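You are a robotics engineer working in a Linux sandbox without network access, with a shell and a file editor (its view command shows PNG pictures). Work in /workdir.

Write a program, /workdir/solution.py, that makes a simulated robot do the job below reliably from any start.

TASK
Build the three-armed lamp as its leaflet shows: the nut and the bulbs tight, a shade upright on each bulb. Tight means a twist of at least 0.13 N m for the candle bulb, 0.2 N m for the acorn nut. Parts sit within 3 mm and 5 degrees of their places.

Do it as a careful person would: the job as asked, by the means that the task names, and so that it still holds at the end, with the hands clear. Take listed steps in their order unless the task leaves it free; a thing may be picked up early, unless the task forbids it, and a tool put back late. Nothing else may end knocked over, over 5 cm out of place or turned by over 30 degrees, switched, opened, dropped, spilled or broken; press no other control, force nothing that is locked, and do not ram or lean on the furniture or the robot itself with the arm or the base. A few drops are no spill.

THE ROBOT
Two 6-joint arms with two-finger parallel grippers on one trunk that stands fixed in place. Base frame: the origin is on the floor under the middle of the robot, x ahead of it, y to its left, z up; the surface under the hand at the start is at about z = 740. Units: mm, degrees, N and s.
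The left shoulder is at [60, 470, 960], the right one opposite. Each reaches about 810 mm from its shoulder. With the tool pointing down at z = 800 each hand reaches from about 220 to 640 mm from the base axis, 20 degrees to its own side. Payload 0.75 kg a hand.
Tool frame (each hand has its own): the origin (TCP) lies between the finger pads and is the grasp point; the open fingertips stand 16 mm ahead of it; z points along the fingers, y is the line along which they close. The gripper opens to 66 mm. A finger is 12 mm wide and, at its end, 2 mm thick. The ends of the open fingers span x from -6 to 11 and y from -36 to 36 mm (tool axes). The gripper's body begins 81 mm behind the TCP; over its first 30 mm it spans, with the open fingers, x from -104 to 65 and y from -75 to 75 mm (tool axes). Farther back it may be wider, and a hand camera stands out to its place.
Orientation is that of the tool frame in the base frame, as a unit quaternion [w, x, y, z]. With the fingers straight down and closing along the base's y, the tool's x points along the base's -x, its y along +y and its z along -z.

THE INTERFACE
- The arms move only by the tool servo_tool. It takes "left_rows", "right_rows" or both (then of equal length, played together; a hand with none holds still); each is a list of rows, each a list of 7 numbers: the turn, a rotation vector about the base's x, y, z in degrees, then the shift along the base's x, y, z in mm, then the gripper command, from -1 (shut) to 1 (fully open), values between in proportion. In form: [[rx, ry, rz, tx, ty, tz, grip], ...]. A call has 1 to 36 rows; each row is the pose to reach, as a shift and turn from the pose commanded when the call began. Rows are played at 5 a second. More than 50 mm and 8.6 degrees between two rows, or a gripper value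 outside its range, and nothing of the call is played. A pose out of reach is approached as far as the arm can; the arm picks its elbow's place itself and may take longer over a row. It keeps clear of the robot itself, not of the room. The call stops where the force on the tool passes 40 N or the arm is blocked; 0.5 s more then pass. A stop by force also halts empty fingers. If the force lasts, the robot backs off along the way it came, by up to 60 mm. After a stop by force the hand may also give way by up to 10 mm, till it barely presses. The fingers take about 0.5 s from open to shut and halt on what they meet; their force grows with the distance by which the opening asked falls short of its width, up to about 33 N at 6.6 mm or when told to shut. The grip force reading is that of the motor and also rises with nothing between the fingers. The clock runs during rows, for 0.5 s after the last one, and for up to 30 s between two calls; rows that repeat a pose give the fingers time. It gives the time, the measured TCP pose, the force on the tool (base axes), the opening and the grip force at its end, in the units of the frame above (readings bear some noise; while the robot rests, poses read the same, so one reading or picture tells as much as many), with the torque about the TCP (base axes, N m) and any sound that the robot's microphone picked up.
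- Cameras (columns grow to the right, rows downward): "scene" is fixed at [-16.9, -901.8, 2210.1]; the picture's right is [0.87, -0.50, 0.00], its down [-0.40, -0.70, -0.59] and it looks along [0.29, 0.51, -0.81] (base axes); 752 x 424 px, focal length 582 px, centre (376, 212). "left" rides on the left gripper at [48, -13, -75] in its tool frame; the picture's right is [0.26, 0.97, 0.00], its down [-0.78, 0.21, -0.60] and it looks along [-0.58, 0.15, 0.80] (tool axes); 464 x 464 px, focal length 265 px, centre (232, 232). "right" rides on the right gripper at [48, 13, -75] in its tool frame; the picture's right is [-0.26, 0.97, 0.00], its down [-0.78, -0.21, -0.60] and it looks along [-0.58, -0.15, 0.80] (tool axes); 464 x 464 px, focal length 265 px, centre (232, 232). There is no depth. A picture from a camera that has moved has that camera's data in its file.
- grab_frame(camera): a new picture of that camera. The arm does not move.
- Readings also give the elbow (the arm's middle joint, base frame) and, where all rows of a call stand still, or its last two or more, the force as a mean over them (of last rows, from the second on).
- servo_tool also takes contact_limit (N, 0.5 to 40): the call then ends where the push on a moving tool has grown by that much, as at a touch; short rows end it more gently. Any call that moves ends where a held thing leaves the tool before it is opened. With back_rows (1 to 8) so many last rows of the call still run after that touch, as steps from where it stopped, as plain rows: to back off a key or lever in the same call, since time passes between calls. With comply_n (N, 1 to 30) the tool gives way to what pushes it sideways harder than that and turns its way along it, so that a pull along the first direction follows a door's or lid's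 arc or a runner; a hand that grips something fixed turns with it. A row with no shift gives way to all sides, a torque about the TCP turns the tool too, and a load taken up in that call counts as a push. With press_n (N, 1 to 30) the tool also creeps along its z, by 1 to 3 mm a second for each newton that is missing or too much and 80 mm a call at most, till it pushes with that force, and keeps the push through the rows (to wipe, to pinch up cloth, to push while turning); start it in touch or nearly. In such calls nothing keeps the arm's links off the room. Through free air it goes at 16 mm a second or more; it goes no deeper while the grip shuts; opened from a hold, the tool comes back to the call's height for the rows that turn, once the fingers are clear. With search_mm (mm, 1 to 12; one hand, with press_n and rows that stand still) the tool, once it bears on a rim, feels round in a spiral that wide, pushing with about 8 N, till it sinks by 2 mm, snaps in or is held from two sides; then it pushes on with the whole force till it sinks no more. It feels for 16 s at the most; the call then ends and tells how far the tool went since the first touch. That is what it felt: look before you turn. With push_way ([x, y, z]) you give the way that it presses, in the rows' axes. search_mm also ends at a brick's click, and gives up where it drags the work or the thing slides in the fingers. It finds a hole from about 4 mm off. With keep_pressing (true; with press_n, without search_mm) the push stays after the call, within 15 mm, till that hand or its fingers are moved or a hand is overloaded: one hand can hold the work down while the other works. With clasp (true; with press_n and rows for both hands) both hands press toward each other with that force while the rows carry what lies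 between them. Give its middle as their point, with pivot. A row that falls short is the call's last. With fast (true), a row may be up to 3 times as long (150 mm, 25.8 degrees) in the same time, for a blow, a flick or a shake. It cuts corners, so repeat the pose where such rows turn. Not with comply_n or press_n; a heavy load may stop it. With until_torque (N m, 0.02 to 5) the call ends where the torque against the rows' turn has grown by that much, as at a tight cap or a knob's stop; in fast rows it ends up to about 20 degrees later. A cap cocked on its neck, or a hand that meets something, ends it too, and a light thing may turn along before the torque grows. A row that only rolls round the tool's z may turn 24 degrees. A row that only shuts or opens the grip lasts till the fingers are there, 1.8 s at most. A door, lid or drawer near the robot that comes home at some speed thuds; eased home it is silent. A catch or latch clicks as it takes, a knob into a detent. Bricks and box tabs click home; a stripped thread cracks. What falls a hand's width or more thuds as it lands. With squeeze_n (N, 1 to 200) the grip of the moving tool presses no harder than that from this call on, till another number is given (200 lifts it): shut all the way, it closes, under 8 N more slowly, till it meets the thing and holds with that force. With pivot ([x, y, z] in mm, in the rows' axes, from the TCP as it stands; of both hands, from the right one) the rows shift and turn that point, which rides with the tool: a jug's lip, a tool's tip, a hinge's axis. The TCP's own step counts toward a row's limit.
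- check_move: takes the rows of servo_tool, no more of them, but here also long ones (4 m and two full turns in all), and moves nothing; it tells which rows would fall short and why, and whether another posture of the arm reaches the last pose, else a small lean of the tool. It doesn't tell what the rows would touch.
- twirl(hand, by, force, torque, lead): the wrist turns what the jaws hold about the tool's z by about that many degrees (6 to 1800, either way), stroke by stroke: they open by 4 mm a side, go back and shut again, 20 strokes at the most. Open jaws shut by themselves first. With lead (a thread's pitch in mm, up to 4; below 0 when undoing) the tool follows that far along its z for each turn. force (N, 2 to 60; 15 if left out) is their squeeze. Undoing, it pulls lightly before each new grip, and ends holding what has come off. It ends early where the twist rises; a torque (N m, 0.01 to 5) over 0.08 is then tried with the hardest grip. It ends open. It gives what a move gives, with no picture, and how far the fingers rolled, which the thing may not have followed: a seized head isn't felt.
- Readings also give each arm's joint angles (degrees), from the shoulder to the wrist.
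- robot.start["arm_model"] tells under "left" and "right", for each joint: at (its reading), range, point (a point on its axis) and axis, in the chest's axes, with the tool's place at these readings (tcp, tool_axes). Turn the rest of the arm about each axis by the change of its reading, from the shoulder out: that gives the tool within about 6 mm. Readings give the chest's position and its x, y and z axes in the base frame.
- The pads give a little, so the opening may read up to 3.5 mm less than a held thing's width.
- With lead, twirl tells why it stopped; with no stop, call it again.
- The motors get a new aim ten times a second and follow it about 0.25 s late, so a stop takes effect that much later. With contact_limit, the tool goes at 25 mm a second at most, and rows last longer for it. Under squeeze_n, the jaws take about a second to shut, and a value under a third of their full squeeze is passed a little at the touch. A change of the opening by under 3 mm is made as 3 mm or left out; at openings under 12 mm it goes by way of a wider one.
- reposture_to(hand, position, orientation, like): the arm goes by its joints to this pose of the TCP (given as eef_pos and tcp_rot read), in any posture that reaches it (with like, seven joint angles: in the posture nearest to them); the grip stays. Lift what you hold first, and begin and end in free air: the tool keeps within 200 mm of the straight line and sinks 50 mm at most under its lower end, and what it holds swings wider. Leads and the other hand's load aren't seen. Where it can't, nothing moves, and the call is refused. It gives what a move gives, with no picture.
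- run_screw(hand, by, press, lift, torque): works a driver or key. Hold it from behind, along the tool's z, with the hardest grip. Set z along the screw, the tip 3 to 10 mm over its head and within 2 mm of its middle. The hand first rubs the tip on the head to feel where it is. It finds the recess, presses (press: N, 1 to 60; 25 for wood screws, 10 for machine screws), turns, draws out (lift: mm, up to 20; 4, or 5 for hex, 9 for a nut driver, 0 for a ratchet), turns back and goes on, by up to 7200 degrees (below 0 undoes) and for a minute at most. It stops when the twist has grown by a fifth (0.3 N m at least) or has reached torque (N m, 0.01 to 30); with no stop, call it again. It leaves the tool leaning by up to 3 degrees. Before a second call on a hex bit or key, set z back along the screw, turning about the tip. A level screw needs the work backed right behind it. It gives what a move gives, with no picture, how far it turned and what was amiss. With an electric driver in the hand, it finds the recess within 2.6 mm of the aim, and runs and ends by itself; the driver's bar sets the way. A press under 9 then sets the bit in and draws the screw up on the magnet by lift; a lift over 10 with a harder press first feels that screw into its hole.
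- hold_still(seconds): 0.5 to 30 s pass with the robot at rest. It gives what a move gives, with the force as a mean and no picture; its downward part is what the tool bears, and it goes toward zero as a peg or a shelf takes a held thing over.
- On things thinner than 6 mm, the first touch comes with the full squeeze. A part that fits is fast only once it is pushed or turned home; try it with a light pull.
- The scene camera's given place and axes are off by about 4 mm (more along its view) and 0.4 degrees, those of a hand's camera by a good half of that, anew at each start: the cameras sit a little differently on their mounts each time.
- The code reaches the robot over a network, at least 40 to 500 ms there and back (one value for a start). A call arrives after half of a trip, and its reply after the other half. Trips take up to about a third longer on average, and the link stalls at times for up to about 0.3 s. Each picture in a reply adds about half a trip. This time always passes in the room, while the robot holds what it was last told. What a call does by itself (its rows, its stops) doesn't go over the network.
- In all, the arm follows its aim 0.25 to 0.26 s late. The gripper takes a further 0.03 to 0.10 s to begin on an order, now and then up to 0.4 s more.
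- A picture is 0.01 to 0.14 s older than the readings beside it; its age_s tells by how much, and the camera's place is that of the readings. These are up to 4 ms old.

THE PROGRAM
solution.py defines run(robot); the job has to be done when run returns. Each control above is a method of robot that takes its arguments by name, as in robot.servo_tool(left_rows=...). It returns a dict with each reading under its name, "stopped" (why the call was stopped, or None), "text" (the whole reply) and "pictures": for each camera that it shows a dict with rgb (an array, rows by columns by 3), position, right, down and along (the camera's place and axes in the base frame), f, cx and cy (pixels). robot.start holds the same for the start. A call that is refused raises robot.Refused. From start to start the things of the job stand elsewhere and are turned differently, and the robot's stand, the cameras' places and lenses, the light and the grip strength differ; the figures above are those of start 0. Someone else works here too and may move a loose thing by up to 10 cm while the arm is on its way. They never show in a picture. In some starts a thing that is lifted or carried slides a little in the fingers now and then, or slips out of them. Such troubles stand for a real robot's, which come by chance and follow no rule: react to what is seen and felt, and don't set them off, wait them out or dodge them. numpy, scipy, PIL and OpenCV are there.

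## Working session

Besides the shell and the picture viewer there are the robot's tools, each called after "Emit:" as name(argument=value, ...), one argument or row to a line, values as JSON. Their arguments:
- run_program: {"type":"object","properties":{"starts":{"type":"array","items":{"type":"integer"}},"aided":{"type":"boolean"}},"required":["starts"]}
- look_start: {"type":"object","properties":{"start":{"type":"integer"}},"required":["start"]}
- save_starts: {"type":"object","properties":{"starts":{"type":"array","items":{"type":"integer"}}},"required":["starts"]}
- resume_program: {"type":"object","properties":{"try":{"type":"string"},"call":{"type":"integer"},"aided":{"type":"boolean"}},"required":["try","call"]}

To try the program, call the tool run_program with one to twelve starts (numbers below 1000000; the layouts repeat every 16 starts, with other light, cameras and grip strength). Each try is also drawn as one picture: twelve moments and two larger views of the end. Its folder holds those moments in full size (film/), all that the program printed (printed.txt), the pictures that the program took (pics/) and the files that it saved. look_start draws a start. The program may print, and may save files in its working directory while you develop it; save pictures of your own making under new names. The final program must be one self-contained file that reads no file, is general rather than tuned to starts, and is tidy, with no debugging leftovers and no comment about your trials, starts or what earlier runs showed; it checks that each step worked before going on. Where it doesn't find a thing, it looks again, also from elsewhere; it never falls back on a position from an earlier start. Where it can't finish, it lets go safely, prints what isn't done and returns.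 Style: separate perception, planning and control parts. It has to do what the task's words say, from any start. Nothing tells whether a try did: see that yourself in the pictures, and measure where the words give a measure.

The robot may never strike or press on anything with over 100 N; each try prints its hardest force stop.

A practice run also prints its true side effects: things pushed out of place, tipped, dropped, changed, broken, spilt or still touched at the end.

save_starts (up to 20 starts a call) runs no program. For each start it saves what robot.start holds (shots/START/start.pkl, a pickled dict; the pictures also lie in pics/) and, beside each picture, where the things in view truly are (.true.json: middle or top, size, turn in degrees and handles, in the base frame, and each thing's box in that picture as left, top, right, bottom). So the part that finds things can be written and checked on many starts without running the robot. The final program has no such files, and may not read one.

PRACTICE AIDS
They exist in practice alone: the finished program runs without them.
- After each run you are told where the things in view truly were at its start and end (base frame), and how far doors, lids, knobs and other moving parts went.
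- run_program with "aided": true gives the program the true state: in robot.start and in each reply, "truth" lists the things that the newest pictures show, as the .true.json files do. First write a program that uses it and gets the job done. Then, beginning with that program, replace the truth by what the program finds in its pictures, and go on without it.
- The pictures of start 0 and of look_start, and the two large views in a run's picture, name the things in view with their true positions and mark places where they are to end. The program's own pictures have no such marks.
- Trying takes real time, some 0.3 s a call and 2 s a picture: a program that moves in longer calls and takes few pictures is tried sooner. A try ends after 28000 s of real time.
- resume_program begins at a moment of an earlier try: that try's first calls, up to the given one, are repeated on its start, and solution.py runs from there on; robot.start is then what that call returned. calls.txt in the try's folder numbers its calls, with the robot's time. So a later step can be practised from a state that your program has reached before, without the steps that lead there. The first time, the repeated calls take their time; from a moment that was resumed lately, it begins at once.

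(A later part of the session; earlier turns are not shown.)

```bash
cd /workdir; cat src/a_geometry.py src/b_shapes.py src/c_parts.py
```

```text
"""Builds the three-armed lamp: arms, cover, nut, sleeves, bulbs and shades, in the leaflet's order.

The file runs from geometry and part models over perception, planning and control to the job.
Lengths are in mm, angles in degrees; a pose is a 4 x 4 matrix in the base frame.
"""
import collections
import functools
import itertools

import cv2
import numpy as np
from scipy import ndimage
from scipy.sparse.csgraph import dijkstra
from scipy.spatial import ConvexHull
from scipy.spatial.transform import Rotation

# ======================================================================================
# Geometry
# ======================================================================================

X, Y, Z = np.eye(3)
TABLE_Z = 740.0
HANDS = ("left", "right")


def norm(v):
    return np.linalg.norm(v, axis=-1)


def unit(v):
    v = np.asarray(v, float)
    return v / np.maximum(norm(v), 1e-9)[..., None]


def dot(a, b):
    return np.sum(a * b, axis=-1)


def angle_between(a, b):
    return np.degrees(np.arccos(np.clip(dot(unit(a), unit(b)), -1, 1)))


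def turn(vector):
    """Rotation matrices from rotation vectors."""
    vector = np.array(vector, float)
    matrices = Rotation.from_rotvec(vector.reshape(-1, 3), degrees=True).as_matrix()
    return matrices.reshape(vector.shape + (3,))


def turn_vector(R):
    vectors = Rotation.from_matrix(np.reshape(R, (-1, 3, 3))).as_rotvec(degrees=True)
    return vectors.reshape(np.shape(R)[:-1])


def about(axis, angles):
    """Rotations by these angles about one unit axis."""
    a = np.radians(angles)[..., None, None]
    cross = np.cross(np.eye(3), axis)
    return np.eye(3) + np.sin(a) * cross + (1 - np.cos(a)) * (cross @ cross)


def turn_onto(a, b):
    """The shortest rotation that takes direction a to direction b."""
    axis = np.cross(a, b)
    if norm(axis) < 1e-9:
        axis = np.cross(a, X if abs(unit(a)[0]) < 0.9 else Y)
    return turn(unit(axis) * angle_between(a, b))


def pose(position=(0, 0, 0), R=np.eye(3)):
    position, R = np.asarray(position, float), np.asarray(R, float)
    T = np.zeros(np.broadcast_shapes(position.shape[:-1], R.shape[:-2]) + (4, 4))
    T[..., :3, :3], T[..., :3, 3], T[..., 3, 3] = R, position, 1
    return T


def pos(T):
    return T[..., :3, 3]


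def rot(T):
    return T[..., :3, :3]


def axis_z(T):
    return T[..., :3, 2]


def inverse(T):
    back = np.swapaxes(rot(T), -1, -2)
    return pose(-(back @ pos(T)[..., None])[..., 0], back)


def apply(T, points):
    """Points (n x 3) moved by one pose, or by each pose of a stack."""
    return points @ np.swapaxes(rot(T), -1, -2) + pos(T)[..., None, :]


def shifted(T, shift):
    return pose(pos(T) + shift, rot(T))


def nudged(T, step):
    """T turned about its own origin by step[:3] and shifted by step[3:], in the outer axes."""
    return pose(pos(T) + step[..., 3:], turn(step[..., :3]) @ rot(T))


def difference(A, B):
    """The step that nudges B onto A."""
    return np.concatenate([turn_vector(rot(A) @ np.swapaxes(rot(B), -1, -2)), pos(A) - pos(B)], -1)


def frame(z, y):
    """Rotations with the given z axis, and a y axis as near to the given one as may be."""
    z = unit(z)
    x = unit(np.cross(y, z))
    return np.stack([x, np.cross(z, x), np.broadcast_to(z, x.shape)], -1)


def heading(angles, rise=0.0):
    a, e = np.broadcast_arrays(np.radians(angles), np.radians(rise))
    return np.stack([np.cos(a) * np.cos(e), np.sin(a) * np.cos(e), np.sin(e)], -1)


def azimuth(v):
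    return np.degrees(np.arctan2(v[..., 1], v[..., 0]))


def wrap(angles):
    return (angles + 180) % 360 - 180


def motion_jacobian(levers):
    """How points at these levers from a body's origin move with the body's step."""
    J = np.zeros((len(levers), 3, 6))
    J[:, :, :3] = np.radians(np.cross(np.eye(3)[None], levers[:, None]).transpose(0, 2, 1))
    J[:, :, 3:] = np.eye(3)
    return J


# ======================================================================================
# Kinematics
# ======================================================================================

class Kinematics:
    """One arm: its joints' geometry, and the zero offsets that part true from read angles."""

    LIMITS = np.array([[-175, 175], [-104, 71], [2, 178], [-175, 175], [8, 126], [-175, 175.0]])
    UPPER = np.array([59.6, 0, 300.0])
    FORE = 300.0
    HAND = 199.7

    def __init__(self, hand):
        side = 1 if hand == "left" else -1
        self.shoulder = np.array([60.0, 470.0 * side, 960.0])
        self.signs = np.array([-side, 1, 1, -side, 1, -side], float)
        self.offsets = np.zeros(6)

    def links(self, joints, true=True):
        """Elbow, wrist and tool pose for joint readings."""
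        a = (joints + self.offsets * true) * self.signs
        base = about(Z, a[..., 0])
        elbow = self.shoulder + base @ about(Y, a[..., 1]) @ self.UPPER
        fore = base @ about(Y, a[..., 1] + a[..., 2])
        wrist = elbow + fore[..., 2] * self.FORE
        R = fore @ about(Z, a[..., 3]) @ about(Y, a[..., 4]) @ about(Z, a[..., 5])
        return elbow, wrist, pose(wrist + R[..., 2] * self.HAND, R)

    def tool(self, joints, true=True):
        return self.links(joints, true)[2]

    def jacobian(self, joints, seat=np.eye(4), true=True):
        """How a frame that rides on the tool moves with the joints."""
        return difference(self.tool(joints + np.eye(6) / 100, true) @ seat, self.tool(joints, true) @ seat).T * 100

    def solve(self, T, true=True):
        """Joint readings for tool poses, with the wrist bent forward; NaN out of reach."""
        w = pos(T) - axis_z(T) * self.HAND - self.shoulder
        upper = norm(self.UPPER)
        crank = np.arctan2(self.UPPER[0], self.UPPER[2])
        cosine = (dot(w, w) - upper ** 2 - self.FORE ** 2) / (2 * upper * self.FORE)
        bend = np.arccos(np.clip(cosine, -1, 1))
        lean = np.arctan2(norm(w[..., :2]), w[..., 2])
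        lean = lean - np.arctan2(self.FORE * np.sin(bend), upper + self.FORE * np.cos(bend))
        arm = np.stack([azimuth(w), np.degrees(lean - crank), np.degrees(bend + crank)], -1)
        fore = about(Z, arm[..., 0]) @ about(Y, arm[..., 1] + arm[..., 2])
        M = np.swapaxes(fore, -1, -2) @ rot(T)
        wrist = np.degrees(np.stack([np.arctan2(M[..., 1, 2], M[..., 0, 2]),
                                     np.arccos(np.clip(M[..., 2, 2], -1, 1)),
                                     np.arctan2(M[..., 2, 1], -M[..., 2, 0])], -1))
        joints = wrap(np.concatenate([arm, wrist], -1) * self.signs - self.offsets * true)
        return np.where(np.abs(cosine)[..., None] > 1, np.nan, joints)

    def room(self, joints):
        """Degrees left to the nearest joint end or to a stretched elbow; negative beyond."""
        left = np.minimum(joints - self.LIMITS[:, 0], self.LIMITS[:, 1] - joints).min(-1)
        return np.nan_to_num(np.minimum(left, (joints[..., 2] - 18) / 2), nan=-99)


# ======================================================================================
# Shapes: distances for clearance and sight lines, edges for matching with pictures
# ======================================================================================

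BRASS, DARK, WHITE, RED, WOOD, CLOTH = COLOURS = range(6)


def polyline_distance(points, line):
    best = np.full(points.shape[:-1], np.inf)
    for a, b in zip(line[:-1], line[1:]):
        along = np.clip(dot(points - a, b - a) / max(dot(b - a, b - a), 1e-9), 0, 1)
        best = np.minimum(best, norm(points - a - along[..., None] * (b - a)))
    return best


def spread(a, b, gap):
    """Evenly spaced points inside the segment from a to b."""
    count = max(1, round(float(norm(b - a)) / gap))
    return a + np.outer((np.arange(count) + 0.5) / count, b - a)


class Field:
    """A function of the plane, tabulated round an outline and continued outward like a distance."""

    def __init__(self, outline, function):
        self.low, self.high = outline.min(0) - 20, outline.max(0) + 20
        self.cell = max(0.25, (self.high - self.low).max() / 500)
        axes = [np.arange(a, b + 2 * self.cell, self.cell) for a, b in zip(self.low, self.high)]
        self.values = function(np.stack(np.meshgrid(*axes, indexing="ij"), -1)).astype(np.float32)

    def __call__(self, u, v):
        cu, cv = np.clip(u, self.low[0], self.high[0]), np.clip(v, self.low[1], self.high[1])
        i = ((cu - self.low[0]) / self.cell + 0.5).astype(np.intp)
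        j = ((cv - self.low[1]) / self.cell + 0.5).astype(np.intp)
        return np.hypot(self.values[i, j], np.hypot(u - cu, v - cv)) * np.sign(self.values[i, j])


class Turned:
    """A profile of (radius, height) corners, anticlockwise, swept round a z axis.

    With `square` it is swept round a rectangle whose half sides exceed the radius by that pair.
    """

    def __init__(self, material, profile, place=pose(), square=None):
        self.material, self.place, self.square = material, place, square
        self.profile = np.array(profile, float)
        self.field = None
        sides = np.diff(self.profile, axis=0)
        self.normals = unit(np.stack([sides[:, 1], -sides[:, 0]], -1))

    def _signed_distance(self, points):
        mirrored = np.stack([np.abs(points[..., 0]), points[..., 1]], -1)
        inside = np.zeros(points.shape[:-1], bool)
        for a, b in zip(self.profile, np.roll(self.profile, -1, 0)):
            if a[1] != b[1]:
                crossing = a[0] + (mirrored[..., 1] - a[1]) * (b[0] - a[0]) / (b[1] - a[1])
                inside ^= ((a[1] > mirrored[..., 1]) != (b[1] > mirrored[..., 1])) & (mirrored[..., 0] < crossing)
        return np.maximum(polyline_distance(mirrored, self.profile), 1e-3) * np.where(inside, -1, 1)

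    def distance(self, points):
        if self.field is None:
            self.field = Field(self.profile, self._signed_distance)
        p = (points - pos(self.place)) @ rot(self.place)
        if self.square is None:
            return self.field(np.hypot(p[..., 0], p[..., 1]), p[..., 2])
        u, v = np.abs(p[..., 0]) - self.square[0], np.abs(p[..., 1]) - self.square[1]
        return self.field(np.maximum(np.maximum(u, v), 0), p[..., 2])

    def _circle(self, radius, height, gap):
        """Points round the axis, with the level outward direction at each."""
        if self.square is None:
            out = heading(np.linspace(0, 360, max(8, int(6.3 * radius / gap)), endpoint=False))
            return out * radius + Z * height, out
        half = np.array([radius + self.square[0], radius + self.square[1], 0])
        sides = [(spread((o + np.cross(Z, o)) * half, (o - np.cross(Z, o)) * half, gap), o) for o in (X, Y, -X, -Y)]
        return (np.vstack([p for p, _ in sides]) + Z * height,
                np.vstack([np.tile(o, (len(p), 1)) for p, o in sides]))

    def surface(self, gap):
        """Points on the surface, and its normals there."""
        points, normals = [], []
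        for a, b, n in zip(self.profile[:-1], self.profile[1:], self.normals):
            for radius, height in spread(a, b, gap):
                circle, out = self._circle(radius, height, gap)
                points.append(circle)
                normals.append(out * n[0] + Z * n[1])
        return apply(self.place, np.vstack(points)), np.vstack(normals) @ rot(self.place).T

    def edges(self, eye, gap):
        """Rows of point, tangent and the normals of the two faces, for the edges seen from the eye."""
        eye = (eye - pos(self.place)) @ rot(self.place)
        rows = [np.zeros((0, 4, 3))]
        closed = np.allclose(self.profile[0], self.profile[-1])
        for k in range(0 if closed else 1, len(self.profile) - 1):
            before, after = self.normals[k - 1], self.normals[k]
            circle, out = self._circle(*self.profile[k], gap)
            n1, n2 = out * before[0] + Z * before[1], out * after[0] + Z * after[1]
            shown = (dot(before, after) < 0.85) | (dot(eye - circle, n1) * dot(eye - circle, n2) < 0)
            rows.append(np.stack([circle, np.cross(Z, out), n1, n2], 1)[shown])
        for a, b, n in zip(self.profile[:-1], self.profile[1:], self.normals):
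            if n[0] > 0.05:
                rows += self._lengthwise_edges(a, b, n, eye, gap)
        rows = np.vstack(rows) @ rot(self.place).T
        rows[:, 0] += pos(self.place)
        return rows

    def _lengthwise_edges(self, a, b, n, eye, gap):
        if self.square is None:
            cosine = (dot(a, n) - eye[2] * n[1]) / max(norm(eye[:2]) * n[0], 1e-9)
            if abs(cosine) >= 0.98:
                return []
            outs = heading(azimuth(eye) + np.degrees(np.arccos(cosine)) * np.array([1, -1]))
            lines = [(o * a[0], o * b[0], o, o) for o in outs]
        else:
            extra = np.array([*self.square, 0])
            lines = [((o + t) * (a[0] + extra), (o + t) * (b[0] + extra), o, t) for o in (X, -X) for t in (Y, -Y)]
        rows = []
        for start, end, o1, o2 in lines:
            start, end = start + Z * a[1], end + Z * b[1]
            rest = [unit(end - start), o1 * n[0] + Z * n[1], o2 * n[0] + Z * n[1]]
            rows.append(np.array([[point, *rest] for point in spread(start, end, gap)]))
        return rows


class Tube:
    """A round tube along a line of (x, z) points."""

    def __init__(self, material, line, radius):
        self.material, self.line, self.radius = material, np.array(line, float), radius
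        self.field = None

    def distance(self, points):
        if self.field is None:
            self.field = Field(self.line, lambda p: np.maximum(polyline_distance(p, self.line), 1e-3))
        return np.hypot(self.field(points[..., 0], points[..., 2]), points[..., 1]) - self.radius

    def _core(self, gap):
        line = np.insert(self.line, 1, 0, axis=1)
        pieces = [(spread(a, b, gap), unit(b - a)) for a, b in zip(line[:-1], line[1:])]
        return np.vstack([p for p, _ in pieces]), np.vstack([np.tile(t, (len(p), 1)) for p, t in pieces])

    def surface(self, gap):
        core, along = self._core(gap)
        normals = np.vstack([np.cross(along, Y) * c + Y * s for c, s, _ in heading(np.arange(0, 360, 60))])
        core = np.vstack([np.tile(core, (6, 1)), np.insert(self.line[[0, -1]], 1, 0, axis=1)])
        normals = np.vstack([normals, -along[0], along[-1]])
        return core + normals * self.radius, normals

    def edges(self, eye, gap):
        core, along = self._core(gap)
        side = unit(np.cross(along, eye - core))
        return np.vstack([np.stack([core + s * self.radius, along, s, s], 1) for s in (side, -side)])


class Hull:
    """The convex hull of some corners."""

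    def __init__(self, material, corners):
        self.material, self.hull = material, ConvexHull(np.array(corners, float))
        self.planes = np.unique(self.hull.equations.round(6), axis=0)

    def distance(self, points):
        return (points @ self.planes[:, :3].T + self.planes[:, 3]).max(-1)

    def surface(self, gap):
        points, normals = [], []
        for corners, plane in zip(self.hull.points[self.hull.simplices], self.hull.equations):
            n = int(norm(corners - np.roll(corners, 1, 0)).max() / gap) + 1
            points.append(np.array([(i, j, n - i - j) for i in range(n + 1) for j in range(n + 1 - i)]) @ corners / n)
            normals.append(np.tile(plane[:3], (len(points[-1]), 1)))
        return np.vstack(points), np.vstack(normals)


def box(material, xs, ys, zs):
    return Hull(material, list(itertools.product(xs, ys, zs)))


def thinned(points, gap):
    """Indices of points, taken farthest first, such that no point is farther than `gap` from them."""
    chosen, distances = [], norm(points - points.mean(0)) + 1e3
    while distances.max() > gap:
        chosen.append(distances.argmax())
        distances = np.minimum(distances, norm(points - points[chosen[-1]]))
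    return np.array(chosen)


def block(material, low, high, place=pose()):
    low, high = np.array(low, float), np.array(high, float)
    half = (high - low) / 2
    r = min(half[:2])
    profile = [(0, -half[2]), (r, -half[2]), (r, half[2]), (0, half[2])]
    return Turned(material, profile, place @ pose((low + high) / 2), square=(half[0] - r, half[1] - r))


def ring(material, radius, height, thickness):
    return Turned(material, heading(np.arange(0, 361, 30))[:, :2] * thickness + [radius, height])


class Shape:
    """A rigid thing made of pieces, with points `gap` apart on its skin.

    `round_` says that a turn about its z axis changes nothing; `wall` is how thin its walls are.
    """

    def __init__(self, name, pieces, round_=False, gap=7.0, wall=3.5):
        self.name, self.pieces, self.round, self.gap, self.wall = name, pieces, round_, gap, wall
        samples = [piece.surface(gap / 2) for piece in pieces]
        self.points = np.vstack([p for p, _ in samples])
        self.normals = np.vstack([n for _, n in samples])
        self.materials = np.concatenate([np.full(len(p), piece.material) for (p, _), piece in zip(samples, pieces)])
        self.middle = (self.points.min(0) + self.points.max(0)) / 2
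        self.radius = norm(self.points - self.middle).max() + 2
        outer = np.nonzero(self.distance(self.points + self.normals) > 0)[0]
        kept = outer[thinned(self.points[outer], gap)]
        self.points, self.normals, self.materials = self.points[kept], self.normals[kept], self.materials[kept]

    def distance(self, points):
        return np.minimum.reduce([piece.distance(points) for piece in self.pieces])

    def edges(self, eye, gap):
        """Points, tangents, outward directions, whether each lies on an outline, and materials."""
        parts = [piece.edges(eye, gap) for piece in self.pieces]
        materials = np.concatenate([np.full(len(rows), piece.material) for rows, piece in zip(parts, self.pieces)])
        point, tangent, n1, n2 = np.vstack(parts).transpose(1, 0, 2)
        sight = unit(eye - point)
        facing = np.stack([dot(sight, n1), dot(sight, n2)])
        shown = facing.max(0) > -0.12
        outline = facing.min(0) < 0.08
        return point[shown], tangent[shown], unit(n1 + n2)[shown], outline[shown], materials[shown]


class Thing:
    """A shape at a pose. `quality` tells how well that suited the pictures; `riders` are mounted on it."""

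    def __init__(self, shape, T):
        self.shape, self.T, self.quality, self.riders = shape, T, 1.0, []

    def move_to(self, T):
        for rider in self.riders:
            rider.move_to(T @ inverse(self.T) @ rider.T)
        self.T = T

    @property
    def family(self):
        """The thing and all that it carries."""
        return [self] + [thing for rider in self.riders for thing in rider.family]

    @property
    def middle(self):
        return apply(self.T, self.shape.middle[None])[0]

    def distance(self, points, within):
        """Distances of points from the thing, cut off at `within`."""
        result = np.full(points.shape[:-1], float(within))
        offset = points - self.middle
        near = np.einsum("...i,...i", offset, offset) < (self.shape.radius + within) ** 2
        if near.any():
            result[near] = np.minimum(within, self.shape.distance((points[near] - pos(self.T)) @ rot(self.T)))
        return result


# ======================================================================================
# The lamp's parts, the fixtures on the table, and the robot's own shape
# ======================================================================================

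SOCKETS = pose(R=about(Z, [0, 120, 240])) @ pose([20, 0, 94.7])
HOLDER = pose([90, 0, 8.1])

COLUMN = Shape("column", [
    Turned(BRASS, [(0, 0), (69.5, 0), (69.5, 6.7), (45.8, 12), (24.9, 17.5), (19, 22), (11.15, 34.2), (16.1, 46.5),
                   (15.6, 50.4), (11, 58.9), (30.9, 67.8), (30.9, 70.75), (10.95, 70.75), (10.95, 94.7), (3.9, 94.7),
                   (3.9, 132), (0, 132)]),
    *(Turned(BRASS, [(0, -24), (9.04, -24), (9.04, 0), (6.26, 0), (5.3, -2), (5.3, -22), (0, -22)], socket, (0, 0))
      for socket in SOCKETS)])

ARM = Shape("arm", [
    Turned(BRASS, [(0, -20.4), (4.3, -20.4), (5.05, -19.5), (5.05, 0), (0, 0)], square=(0, 0)),
    block(BRASS, [-6.55, -6.56, 0], [15.5, 6.56, 13.7]),
    Tube(BRASS, [(15.5, 6.9), (28.2, 6.9), (35.4, 2.2), (43.2, -18.8), (51.8, -26.5), (81.2, -26.7), (90.2, -16.5),
                 (90, 1.7)], 4.23),
    Turned(BRASS, [(0, -6.4), (5, -6.4), (23, -2.5), (23, 0), (0, 0)], HOLDER),
    Turned(DARK, [(0, 0), (10.34, 0), (10.34, 48), (7.2, 48), (7.2, 30), (0, 30)], HOLDER)], gap=5.0)

COVER = Shape("cover", [
    Turned(BRASS, [(4.46, 0), (25.8, 0), (25.8, 9.1), (17.5, 12.5), (6.2, 15.9), (4.46, 15.9), (4.46, 0)])], True, 5.0)

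NUT = Shape("nut", [
    Turned(BRASS, [(0, 14), (4.33, 14), (4.33, 0), (10.6, 0), (12.3, 4), (12.2, 17.9), (8.4, 27), (1.75, 35.85),
                   (0, 35.85)])], True, 4.0)

SLEEVE = Shape("sleeve", [Turned(WHITE, [(10.73, 0), (14, 0), (14, 47.8), (10.73, 47.8), (10.73, 0)])], True, 5.0, 2.2)
SLEEVE_FLIP = pose(Z * 47.8, about(X, 180))

BULB = Shape("bulb", [
    Turned(WHITE, [(0, 0), (3.6, 0), (6.7, 3), (6.7, 16.7), (10.9, 22), (15.6, 31), (17.67, 42), (16.66, 53),
                   (12.7, 68), (6.5, 82), (2.8, 87.7), (0, 89)])], True, 5.0)

SHADE = Shape("shade", [
    Turned(RED, [(48, 2.5), (50, 2.5), (27.9, 72.5), (25.9, 72.5)]), ring(WOOD, 50.2, 1.6, 1.6), ring(WOOD, 26.6, 73.6, 1.6),
    ring(BRASS, 11.9, 59.4, 1.1), ring(BRASS, 19.1, 30, 1.1)], True, 8.0, 1.2)
SPOKE = np.array([[13, 0, 60.5], [25.5, 0, 72.5]])

HOLDER_ON_PAN = Shape("holder", [Turned(piece.material, piece.profile) for piece in ARM.pieces[3:]], True, 5.0)

ARM_RACK = Shape("arm rack", [
    block(WOOD, [-72, -99.6, 0], [71.5, 99.6, 15]), block(WOOD, [-61.8, -99.6, 15], [-34.2, 99.6, 29.4]),
    *(Turned(WOOD, [(0, 29.4), (14.1, 29.4), (14.1, 53.6), (5.5, 53.6), (5.5, 32), (0, 32)], pose([-48, y, 0]), (0, 0))
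      for y in (-66, 0, 66))], gap=12.0)

BULB_RACK = Shape("bulb rack", [block(WOOD, [-94.7, -30, 0], [94.7, 30, 21.5])], gap=10.0)

SLEEVE_BOARD = Shape("sleeve board", [
    block(WOOD, [-84.5, -25, 0], [84.5, 25, 11]),
    *(Turned(WOOD, [(0, 11), (8.1, 11), (8.1, 25.6), (0, 25.6)], pose([x, 0, 0])) for x in (-58, 0, 58))], gap=10.0)

LEAFLET = Shape("leaflet", [
    block(WHITE, [0, -209.5, 0], [3, 209.5, 297], pose([0, 0, 3.6], about(Y, 30))),
    block(WHITE, [0, -209.5, 0], [220, 209.5, 3])], gap=25.0)

FINGER_CORNERS = np.array([(x, y, z) for z, xs, ys in [(16, (-2.5, 8.5), (0, 2.5)), (-47, (-22, 29), (0, 17)),
                                                      (-68, (-20, 25), (0, 22))] for x in xs for y in ys], float)
FINGERS = [Shape("finger", [Hull(DARK, FINGER_CORNERS * [1, side, 1])], gap=7.0) for side in (1, -1)]
PALM = Shape("palm", [
    box(DARK, (-22, 26), (-75, 75), (-68, -128)), box(DARK, (-32, 26), (-28, 28), (-128, -200)),
    box(DARK, (-110, -60), (-22, 22), (-92, -140)), box(DARK, (-70, -22), (-14, 14), (-110, -152)),
    box(DARK, (26, 66), (-27, 27), (-73, -108))], gap=13.0)
LINK = Shape("link", [Tube(DARK, [(0, 0), (0, 300)], 36)], gap=30.0)
TRUNK = Shape("trunk", [box(DARK, (-200, 180), (-620, 620), (500, 832))], gap=200.0)


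def fingers(tool, opening):
    return [Thing(shape, tool @ pose(Y * side * opening / 2)) for shape, side in zip(FINGERS, (1, -1))]
```

```bash
cd /workdir; cat src/h_clearance.py src/i_grasps.py
```

```text
# ======================================================================================
# Planning: clearance and paths
# ======================================================================================

class Probe:
    """Points of a moving body, in small clusters so that far things are ruled out quickly."""

    def __init__(self, points, spacing, padding=0.0):
        seeds = points[thinned(points, spacing)]
        owner = norm(points[:, None] - seeds).argmin(1)
        self.clusters = np.array([np.resize(points[owner == k], (np.bincount(owner).max(), 3)) for k in range(len(seeds))])
        self.centres = self.clusters.mean(1)
        self.radii = norm(self.clusters - self.centres[:, None]).max(1)
        self.points, self.padding = points, padding

    def clearance(self, poses, things, within):
        """For each pose, the gap to the table and the things, cut off at `within`."""
        reach = within + self.padding
        gaps = np.minimum((poses[:, 2, :3] @ self.points.T).min(1) + poses[:, 2, 3] - TABLE_Z, reach)
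        centres = apply(poses, self.centres)
        for thing in things:
            rows, columns = np.nonzero(thing.distance(centres, reach + self.radii.max() + 1) - self.radii < gaps[:, None])
            if len(rows):
                np.minimum.at(gaps, rows, thing.distance(apply(poses[rows], self.clusters[columns]), reach).min(1))
        return gaps - self.padding


def finger_probe(shape):
    skin = shape.pieces[0].surface(1.5)[0]
    tip = skin[skin[:, 2] > -4]
    return Probe(np.vstack([tip[thinned(tip, 2.5)], shape.points]), 16)


FINGER_PROBES = [finger_probe(shape) for shape in FINGERS]
PALM_PROBE = Probe(PALM.points, 36, 4)
LINK_PROBE = Probe(np.outer(np.arange(0, 301, 20), Z), 50, 46)


@functools.cache
def load_probe(shape):
    return Probe(shape.points, 20)


def hand_clearance(tools, openings, things, within):
    """The gap that fingers and palm keep at these tool poses."""
    half = np.broadcast_to(openings, len(tools))[:, None] * Y / 2
    gaps = [probe.clearance(tools @ pose(half * side), things, within) for probe, side in zip(FINGER_PROBES, (1, -1))]
    return np.minimum.reduce([*gaps, PALM_PROBE.clearance(tools, things, within)])


def forearm_pose(elbow, wrist):
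    return pose(elbow, frame(wrist - elbow, np.cross(wrist - elbow, [0.01, 0.02, 1])))


def hand_body(tool, opening):
    return [*fingers(tool, opening), Thing(PALM, tool)]


def arm_body(kinematics, joints, opening):
    """An arm as things that the other one has to avoid."""
    elbow, wrist, tool = kinematics.links(joints)
    return [*hand_body(tool, opening), Thing(LINK, forearm_pose(elbow, wrist))]


class Space:
    """The room that one arm has among some things, with its opening and its load (posed in the tool)."""

    MARGIN = 22.0

    def __init__(self, kinematics, things, opening, load=None, table=None):
        self.kinematics, self.opening, self.load, self.table = kinematics, opening, load, table
        self.things = [*things, Thing(TRUNK, pose())]

    def clearance(self, joints, within=MARGIN, opening=None):
        """The smallest gap for each set of joint angles; -99 out of reach."""
        result = np.full(len(joints), -99.0)
        valid = self.kinematics.room(joints) > -1.5
        if valid.any():
            elbow, wrist, tools = self.kinematics.links(joints[valid])
            openings = np.broadcast_to(self.opening if opening is None else opening, len(joints))[valid]
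            gaps = [hand_clearance(tools, openings, self.things, within),
                    LINK_PROBE.clearance(forearm_pose(elbow, wrist), self.things, within)]
            if self.load:
                gaps.append(load_probe(self.load.shape).clearance(tools @ self.load.T, self.things, within))
            result[valid] = np.minimum.reduce(gaps)
        return result

    def line_clearance(self, starts, shifts, steps, within=8.0, opening=None):
        """The smallest gap while tool poses go straight by these shifts; -99 where they cannot."""
        gaps, before = np.full(len(starts), float(within)), None
        for share in np.linspace(0, 1, steps):
            joints = self.kinematics.solve(shifted(starts, shifts * share))
            if before is not None:
                joints[~(np.abs(joints - before).max(1) < 40)] = np.nan
            joints[gaps < -3] = np.nan
            gaps, before = np.minimum(gaps, self.clearance(joints, within, opening)), joints
        return gaps

    def _risk(self, joints):
        """How far a load goes beyond its bounds: over the table's edge, or leaning."""
        if not self.load:
            return np.zeros(len(joints))
        poses = self.kinematics.tool(joints) @ self.load.T
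        outside = self.table.distance(apply(poses, self.load.shape.middle[None])[:, 0]) + 25
        return np.maximum(np.maximum(outside, angle_between(axis_z(poses), Z) - MOST_LEAN.get(self.load.shape, 180)), 0)

    def _stations(self, start, goal, count, risk):
        """Free joint angles round and above the straight way."""
        random = np.random.default_rng(count)
        between = start + (goal - start) * np.clip(random.uniform(-0.3, 1.3, (count * 8, 1)), 0, 1)
        scales = random.uniform(0.1, 1, (len(between), 1))
        tools = self.kinematics.tool(between)
        turns = random.normal(size=(len(tools), 3)) * 30
        if self.load and self.load.shape in MOST_LEAN:
            tools[:, :3, :3] = np.array([turn_onto(axis, Z) for axis in axis_z(tools @ self.load.T)]) @ rot(tools)
            turns *= Z
        shifts = random.normal(size=(len(tools), 3)) * [110, 110, 70] + Z * 110
        ends = self.kinematics.tool(np.array([start, goal]))
        tools = [shifted(ends, Z * 45), shifted(ends, Z * 100), ends @ pose(-Z * 60), nudged(tools, np.hstack([turns, shifts]) * scales)]
        joints = self.kinematics.solve(np.concatenate(tools))
        joints = joints[self.kinematics.room(joints) > 2]
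        return joints[(self.clearance(joints) > self.MARGIN - 0.1) & (self._risk(joints) < risk)][:count]

    def path(self, start, goal):
        """Joint waypoints from start to goal, or None. Tight ends may be left and entered gradually."""
        ends = np.array([start, goal])
        end_gaps, end_tools, risk = self.clearance(ends), self.kinematics.tool(ends), self._risk(ends).max() + 4

        def is_free(a, b):
            joints = np.linspace(a, b, int(travel(a, b) / 14) + 3)[1:-1]
            steps = difference(self.kinematics.tool(joints)[:, None], end_tools)
            needed = (end_gaps - 3 + 0.15 * (norm(steps[..., 3:]) + norm(steps[..., :3]))).min(1)
            needed = np.minimum(needed, self.MARGIN - 2)
            return self._risk(joints).max() < risk and all((self.clearance(joints[k::3]) > needed[k::3]).all() for k in (1, 0, 2))

        if is_free(start, goal):
            return [goal]
        for count in (40, 150):
            nodes = np.vstack([ends, self._stations(start, goal, count, risk)])
            costs, checked = travel(nodes[:, None], nodes) + 60, set()
            costs[0, 1] = costs[1, 0] = np.inf
            while len(checked) < 4 * count:
                lengths, before = dijkstra(costs, indices=1, return_predecessors=True)
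                if np.isinf(lengths[0]):
                    break
                route = [0]
                while route[-1] != 1:
                    route.append(before[route[-1]])
                for i, j in zip(route, route[1:]):
                    if (i, j) not in checked:
                        checked |= {(i, j)}
                        if not is_free(nodes[i], nodes[j]):
                            costs[i, j] = costs[j, i] = np.inf
                            costs[:, [i, j]] += 25  # so that the search turns to other stations
                            break
                else:
                    return list(nodes[route[1:]])
        return None


MOST_LEAN = {COLUMN: 6, SHADE: 20}


def travel(a, b):
    """Roughly how far the hand's corners go between two sets of joint angles."""
    return norm((a - b) * [9, 9, 7, 3.5, 3.5, 2])


# ======================================================================================
# Planning: grasps, hand-overs and viewpoints
# ======================================================================================

OPEN = 66.0
STAND_OFF = 55.0
LIFT = 45.0
FINGER_MIDDLE = 2.5
PASSING = 7.0  # what a hand-over takes off a plan's score
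SPINS = pose(R=about(Z, np.arange(0, 360, 15)))
ALOFT = pose(Z * 2000)

Grasp = collections.namedtuple("Grasp", "T width mounts give")


def pinches(place, tilts, depth):
    """Tool poses that close along a place's y, coming from its z side tilted towards its x side."""
    ways = -heading(0, 90 - np.asarray(tilts, float))
    turns = np.concatenate([frame(ways, Y), frame(ways, -Y)])
    return place @ pose(R=turns) @ pose([-FINGER_MIDDLE, 0, -depth])


def opening_for(widths):
    return np.minimum(widths + 15, OPEN)


class Grasps:
    """The kinds of grasp on a part: tool poses in its frame, with widths, merits and whether they serve for mounting.

    For a round part each kind stands for all its spins about the part's axis. The jaws may shut by `give` more than a width.
    """

    def __init__(self, shape, *families, spins=SPINS, give=5.5):
        self.spins, self.give = spins if shape.round else SPINS[:1], give
        self.poses = np.concatenate([family[0].reshape(-1, 4, 4) for family in families])
        columns = [np.concatenate([np.resize(family[k], family[0].size // 16) for family in families]) for k in (1, 2, 3)]
        part = [Thing(shape, ALOFT)]
        fits = hand_clearance(ALOFT @ self.poses, columns[0] + 3, part, 3) > 0
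        for back in (0, 15, 30, 45):
            fits &= hand_clearance(ALOFT @ self.poses @ pose(-Z * back), opening_for(columns[0]), part, 3) > 1.5
        self.poses, self.widths, self.merits, self.mounts = (column[fits] for column in (self.poses, *columns))

    def one(self, spin, kind):
        return Grasp(self.spins[spin] @ self.poses[kind], self.widths[kind], self.mounts[kind], self.give)


@functools.cache
def grasps_of(shape):
    def across(height, width, depths):
        return [(pinches(pose(Z * height), range(0, 181, 15), depth), width, (depths[0] - depth) / 4, True) for depth in depths]

    if shape is COLUMN:
        return Grasps(shape, (SOCKETS[:, None] @ pinches(pose([2, 0, -11]), range(-30, 76, 15), 8), 18.1, 0.0, False),
                      (SPINS[:, None] @ pinches(pose(Z * 108), range(0, 76, 15), 8), 7.8, -4.0, False))
    if shape is ARM:
        block_, bow = pose([4.5, 0, 7.5]), pose([66, 0, -26.6], about(Y, 90))
        return Grasps(shape, (pinches(block_, range(-30, 31, 15), 10.5), 13.1, 2.0, True),
                      *((HOLDER @ SPINS[:, None] @ pinches(pose(Z * 29), range(0, 136, 15), depth), 20.7, merit, False)
                        for depth, merit in ((5, 0.0), (9, -1.0))),
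                      (bow @ SPINS[:, None] @ pinches(pose(), range(60, 121, 15), 11), 8.5, -4.0, False))
    if shape is SHADE:
        walls = {tilt: pose([25.4 - abs(tilt) / 50, tilt / 9, 73.6], about(Y, abs(tilt) / 10 - 17.5) @ about(Z, -90))
                 for tilt in range(-45, 46, 15)}
        return Grasps(shape, *((pinches(wall, [tilt], 4 + abs(tilt) / 11), 6.5, -(tilt / 30) ** 2, True) for tilt, wall in walls.items()),
                      spins=SPINS[[3, 4, 5, 11, 12, 13, 19, 20, 21]])
    return Grasps(shape, *{
        COVER: across(5.5, 51.6, (12.5,)) + across(7, 51.6, (12.5,)),
        NUT: across(12, 24.5, (6, 9)),
        SLEEVE: across(23.9, 28, (7, 10)),
        BULB: across(43, 35.3, (2, 6, 9))}[shape])


GIRTHS = {NUT: (13, 24.5, 6), SLEEVE: (23.9, 28, 11), BULB: (43, 35.3, 5)}  # height, width, and more width at 30 degrees askew


def far_grasps(thing, shoulder):
    """Fingertip grasps, only good for shifting, on a round part at the end of an arm's reach: askew or lengthwise."""
    (height, width, more), length = GIRTHS[thing.shape], 2 * thing.shape.middle[2]
    random, count = np.random.default_rng(4), 8000
    ways = heading(azimuth(thing.middle - shoulder) + random.uniform(-45, 45, count), random.uniform(-72, -33, count))
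    turns = rot(thing.T).T @ frame(ways, np.cross(Z, ways)) @ about(Z, random.uniform(-35, 35, count))
    skews = np.abs(90 - angle_between(turns[..., 1], Z))
    along = (skews > 80) & (length < 55)
    heights = np.where(along, length / 2, height + random.uniform(-3, 3, count))
    poses = pose(np.outer(heights, Z), turns) @ pose([-FINGER_MIDDLE, 0, -11.5])
    widths, kept = np.where(along, length + 1, width + more * skews / 30), along | (skews < 32)
    merits = -2 - np.where(along, 90 - skews, skews) / 10
    return Grasps(thing.shape, (poses[kept], widths[kept], merits[kept], False), spins=SPINS[:1], give=14)


def comfort(kinematics, tools):
    """A score for tool poses: far from the joints' ends, the wrist not turned over, and not leaning much."""
    joints, lean = kinematics.solve(tools), angle_between(axis_z(tools), -Z)
    return np.minimum(kinematics.room(joints), 12) / 3 - (lean / 45) ** 2 - 3 * ramp(np.abs(joints[..., 3]), 70, 150)


def stand_off(tools):
    """Where the hand waits before it goes in to these poses, and after it has let go."""
    return shifted(tools @ pose(-Z * STAND_OFF), Z * 15)


def reach_scores(space, tools, widths, rise):
    """Scores of tool poses that are entered or left with open fingers, and with shut ones from `rise` above."""
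    flat, widths = tools.reshape(-1, 4, 4), np.broadcast_to(widths, tools.shape[:-2]).ravel()
    scores = np.full(len(flat), -np.inf)
    rows = np.nonzero((space.kinematics.room(space.kinematics.solve(flat)) > 1) & (axis_z(flat)[:, 2] < 0.3))[0]
    gaps = space.line_clearance(flat[rows], -axis_z(flat[rows]) * STAND_OFF, 4, opening=opening_for(widths[rows]))
    rows, gaps = rows[gaps > 0.5], gaps[gaps > 0.5]
    gaps = np.minimum(gaps, space.clearance(space.kinematics.solve(stand_off(flat[rows])), 14, OPEN) - 6)
    gaps = np.minimum(gaps, space.line_clearance(flat[rows], Z * rise, 3, opening=widths[rows]))
    scores[rows] = np.where(gaps > 0.5, 3 * np.log(np.maximum(gaps, 0.5) / 8) + comfort(space.kinematics, flat[rows]), -np.inf)
    return scores.reshape(tools.shape[:-2])


def placing_scores(kinematics, shape, goals, things, rise):
    """For each goal and kind of grasp on a part, the score of the best way to mount the part there."""
    grasps = grasps_of(shape)
    scores = np.full((len(goals), len(grasps.poses)), -np.inf)
    tools = goals[:, None, None] @ grasps.spins[:, None] @ grasps.poses[grasps.mounts]
    scores[:, grasps.mounts] = reach_scores(Space(kinematics, things, OPEN), tools, grasps.widths[grasps.mounts], rise).max(1)
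    return scores


def hardest_first(shape, parts, placings):
    """Merits for the goals: the most for the one that is hardest for the arm which is likely to mount the later parts."""
    middle = np.mean([part.middle for part in parts], 0)
    arms = sorted(placings, key=lambda arm: norm(arm.kinematics.shoulder - middle))
    ease = np.maximum(placings[arms[shape is ARM]].max(1), -3)
    return 1.5 * (ease.min() - ease)


def burial(thing, things):
    """From 0 to 1, how surely a part would take one of the things with it as it is lifted."""
    lifted = shifted(thing.T, np.outer([10, 20, 30, LIFT], Z))
    return ramp(load_probe(thing.shape).clearance(lifted, things, 2).min(), 0, -3)


def lift_for(thing, things):
    """How far a part has to rise to come clear of what it lies in or sits on."""
    heights = np.array([LIFT, 65, 90])
    return heights[load_probe(thing.shape).clearance(shifted(thing.T, np.outer(heights, Z)), things, 6).argmax()]


def picking_scores(kinematics, thing, grasps, things, tried):
    """Scores for each spin and kind of grasp on a part where it lies; tool poses tried before count less."""
    tools = thing.T @ grasps.spins[:, None] @ grasps.poses
    scores = reach_scores(Space(kinematics, things, OPEN), tools, grasps.widths, lift_for(thing, things)) + grasps.merits
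    for tool in tried:
        steps = difference(tools, tool)
        scores -= 3 * ramp(norm(steps[..., :3]) + norm(steps[..., 3:]), 50, 10)
    return scores - 8 * burial(thing, things)


def passing_scores(shape, holding, width, wanted):
    """Scores for each spin and kind of the wanted grasps on a part, while another hand holds it and then lets go."""
    grasps, giver = grasps_of(shape), ALOFT @ holding
    spins, kinds = np.nonzero(np.isfinite(np.tile(wanted, (len(grasps.spins), 1))))
    tools, gaps = ALOFT @ grasps.spins[spins] @ grasps.poses[kinds], np.full(len(kinds), 12.0)
    for back, opens in itertools.product((0, 25, STAND_OFF), ("taker", "giver")):
        rows, moved = gaps > 2, pose(-Z * back)
        if opens == "taker":
            gap = hand_clearance(tools[rows] @ moved, opening_for(grasps.widths[kinds[rows]]), hand_body(giver, width), 12)
        else:
            gap = hand_clearance(tools[rows], grasps.widths[kinds[rows]], hand_body(giver @ moved, opening_for(width)), 12)
        gaps[rows] = np.minimum(gaps[rows], gap)
    scores = np.full((len(grasps.spins), len(wanted)), -np.inf)
    scores[spins, kinds] = np.where(gaps > 2, wanted[kinds] + 3 * np.log(np.maximum(gaps, 2) / 12), -np.inf)
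    return scores


def taking_scores(shape, own, givers):
    """How welcome each kind of grasp is to a hand that takes a part over: to mount it, or else to pass it back.

    `own` and `givers` are the two hands' placing scores.
    """
    grasps = grasps_of(shape)
    if np.isfinite(own).any() or np.isinf(givers).all() or shape.round:
        return own + grasps.merits
    relays = np.where(grasps.mounts, -np.inf, grasps.merits) - PASSING
    return np.max([passing_scores(shape, grasps.poses[k], grasps.widths[k], relays + givers[k] + grasps.merits[k])[0]
                   for k in np.nonzero(np.isfinite(givers))[0]], 0)


def plan_pick(arms, thing, things, placings, tried):
    """Score, arm and grasp for picking a part up so that this arm can mount it, or else can pass it on."""
    grasps, best = grasps_of(thing.shape), (-np.inf, None, None)
    scores = {arm: picking_scores(arm.kinematics, thing, grasps, things, tried) for arm in arms}
    for arm in arms:
        totals = scores[arm] + placings[arm]
        if totals.max() > best[0]:
            best = totals.max(), arm, grasps.one(*np.unravel_index(totals.argmax(), totals.shape))
    for arm, other in (arms, arms[::-1]) if thing.shape is not SHADE else ():
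        wanted = taking_scores(thing.shape, placings[other], placings[arm]) - PASSING
        for kind in np.argsort(-scores[arm].max(0))[:12 if thing.shape.round else 60]:
            if scores[arm][:, kind].max() + wanted.max() <= best[0]:
                break
            grasp = grasps.one(scores[arm][:, kind].argmax(), kind)
            total = scores[arm][:, kind].max() + passing_scores(thing.shape, grasp.T, grasp.width, wanted).max()
            if total > best[0]:
                best = total, arm, grasp
    return best


def plan_shift(arms, thing, things, places, tried):
    """Score, arm, grasp and place for carrying a part to one of these places, of which the first are best."""
    best, options = (-np.inf, None, None, None), [(arm, grasps_of(thing.shape)) for arm in arms]
    if thing.shape in GIRTHS:
        options += [(arm, far_grasps(thing, arm.kinematics.shoulder)) for arm in arms
                    if 560 < norm(thing.middle - arm.kinematics.shoulder) < 800]
    for arm, grasps in options if len(places) else ():
        scores = picking_scores(arm.kinematics, thing, grasps, things, tried)
        for spin, kind in zip(*np.unravel_index(np.argsort(-scores, axis=None)[:25], scores.shape)):
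            if scores[spin, kind] + 4 <= best[0]:
                break
            grasp = grasps.one(spin, kind)
            totals = reach_scores(Space(arm.kinematics, things, OPEN), places @ grasp.T, grasp.width, LIFT)
            totals += scores[spin, kind] - np.linspace(0, 3, len(places))
            if totals.max() > best[0]:
                best = totals.max(), arm, grasp, places[totals.argmax()]
    return best


def handy_places(shape, places, things, placings):
    """Those places from which an arm could take a part straight to its seat, by the arms' placing scores; best first."""
    grasps, scores = grasps_of(shape), np.full(len(places), -np.inf)
    for arm, placing in placings.items():
        kinds = np.argsort(-placing)[:min(16, np.isfinite(placing).sum())]
        tools = places[:, None, None] @ grasps.spins[:, None] @ grasps.poses[kinds]
        totals = reach_scores(Space(arm.kinematics, things, OPEN), tools, grasps.widths[kinds], LIFT) + placing[kinds]
        scores = np.maximum(scores, totals.max((1, 2), initial=-np.inf))
    return places[np.argsort(-scores)[:np.isfinite(scores).sum()]]


def plan_place(arm, goals, things, rise, merits=0.0):
    """The best of the goals, spun as need be, at which the arm can put its load the way it holds it; or None."""
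    goals = goals[:, None] @ (SPINS if arm.load.shape.round else SPINS[:1])
    tools = goals @ inverse(arm.load.T)
    scores = reach_scores(Space(arm.kinematics, things, OPEN), tools, arm.opening, rise) + np.reshape(merits, (-1, 1))
    scores -= np.nan_to_num(travel(arm.kinematics.solve(tools), arm.joints)) / 600
    return goals.reshape(-1, 4, 4)[scores.argmax()] if np.isfinite(scores).any() else None


WOUND_BACK = -160.0


def plan_thread_grip(arms, point, things):
    """The arm that can best turn something about the plumb line through a point: with its tool pose and stand-off."""
    best = -np.inf, None
    for arm in arms:
        kinematics = arm.kinematics
        tool = pose(point, frame(-Z, Y))
        tool = tool @ pose(R=about(Z, WOUND_BACK - np.nan_to_num(kinematics.solve(tool)[5]) * kinematics.signs[5]))
        leans = np.array([0, 10, 20, 30])
        waits = pose(point, about(unit(np.cross(point - kinematics.shoulder, Z)), leans) @ rot(tool)) @ pose(-Z * (STAND_OFF + 10))
        joints = kinematics.solve(waits)
        room = kinematics.room(kinematics.solve(tool))
        scores = min(room, 20) + np.minimum(kinematics.room(joints), 8) - leans / 8
        scores[(Space(kinematics, things, OPEN).clearance(joints) < 6) | (kinematics.room(joints) < 1) | (room < 0)] = -np.inf
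        if scores.max() > best[0]:
            best = scores.max(), (arm, tool, joints[scores.argmax()])
    return best[1]


def viewpoints(camera, space, start, points, screens, others, distance, lowest):
    """Joint angles from which the camera sees some points well past the screens, best first.

    `others` are places that they have been seen from; a view from another side is worth more.
    """
    random, target, count = np.random.default_rng(2), points.mean(0), 2500
    sights = -heading(random.uniform(0, 360, count), random.uniform(lowest, 75, count))
    eyes = target - sights * distance * random.uniform(0.9, 1.8, (count, 1))
    aims = frame(sights, random.normal(size=(count, 3)) * 0.7 - Z) @ turn(random.uniform([-20, -12, 0], [0, 12, 0], (count, 3)))
    joints = camera.kinematics.solve(pose(eyes, aims) @ inverse(camera.mount))
    costs = travel(joints, start) / 400 + 4 * norm(eyes - target) / distance + ramp(camera.kinematics.room(joints), 10, 3)
    for other in others:
        costs += 4 * np.abs(dot(sights, unit(target - other))) ** 3
    rows = np.nonzero(camera.kinematics.room(joints) > 3)[0]
    rows = rows[np.argsort(costs[rows])]
    rows = rows[space.clearance(joints[rows]) > space.MARGIN - 1][:70]
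    costs = costs[rows] + [9 * hidden(points, eye, screens).mean() for eye in eyes[rows]]
    return joints[rows[np.argsort(costs)]]


def hand_overs(giver, taker, things, table, wanted):
    """Ways to pass the giver's load on, best first: the giver's joints and the taker's grasp.

    `wanted` scores the kinds of grasp for the taker.
    """
    load, grasps = giver.load, grasps_of(giver.load.shape)
    merits = passing_scores(load.shape, inverse(load.T), giver.opening, wanted)
    spins, kinds = np.unravel_index(np.argsort(-merits, axis=None)[:min(24, np.isfinite(merits).sum())], merits.shape)

    random = np.random.default_rng(3)
    middles = random.uniform([280, -200, 850], [540, 200, 1080], (9000, 3))
    poses = pose(middles, Rotation.random(len(middles), random_state=random).as_matrix()) @ pose(-load.shape.middle)
    joints = giver.kinematics.solve(poses @ inverse(load.T))
    scores = np.minimum(giver.kinematics.room(joints), 20) / 5 - middles[:, 2] / 80 - travel(joints, giver.joints) / 500
    scores -= 3 * ramp(table.distance(middles), -70, 0) + 3 * ramp(np.abs(joints[:, 3]), 70, 150)
    usable = giver.kinematics.room(joints) > 6
    usable[usable] = Space(giver.kinematics, things, giver.opening, load).clearance(joints[usable], 30) > 28
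    poses, joints, scores = poses[usable], joints[usable], scores[usable]

    tools = poses[:, None] @ grasps.spins[spins] @ grasps.poses[kinds]
    near, far = (taker.kinematics.solve(tools @ pose(-Z * back)) for back in (0, STAND_OFF))
    room = np.minimum(taker.kinematics.room(near), taker.kinematics.room(far))
    totals = scores[:, None] + merits[spins, kinds] + np.minimum(room, 20) / 5 - 3 * ramp(np.abs(near[..., 3]), 70, 150)
    totals[~((room > 6) & (np.abs(near - far).max(-1) < 40))] = -np.inf
    for i, j in zip(*np.unravel_index(np.argsort(-totals, axis=None)[:min(300, np.isfinite(totals).sum())], totals.shape)):
        ends, grasp = np.array([near[i, j], far[i, j]]), grasps.one(spins[j], kinds[j])
        retreat = giver.kinematics.solve(giver.kinematics.tool(joints[i]) @ pose(-Z * STAND_OFF))
        body = arm_body(giver.kinematics, joints[i], giver.opening)
        if (Space(taker.kinematics, things, OPEN).clearance(ends).min() > 20
                and Space(taker.kinematics, body, opening_for(grasp.width)).clearance(ends).min() > 2
                and Space(giver.kinematics, things, OPEN).clearance(retreat[None])[0] > 15
                and np.abs(retreat - joints[i]).max() < 40):
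            yield joints[i], grasp
```

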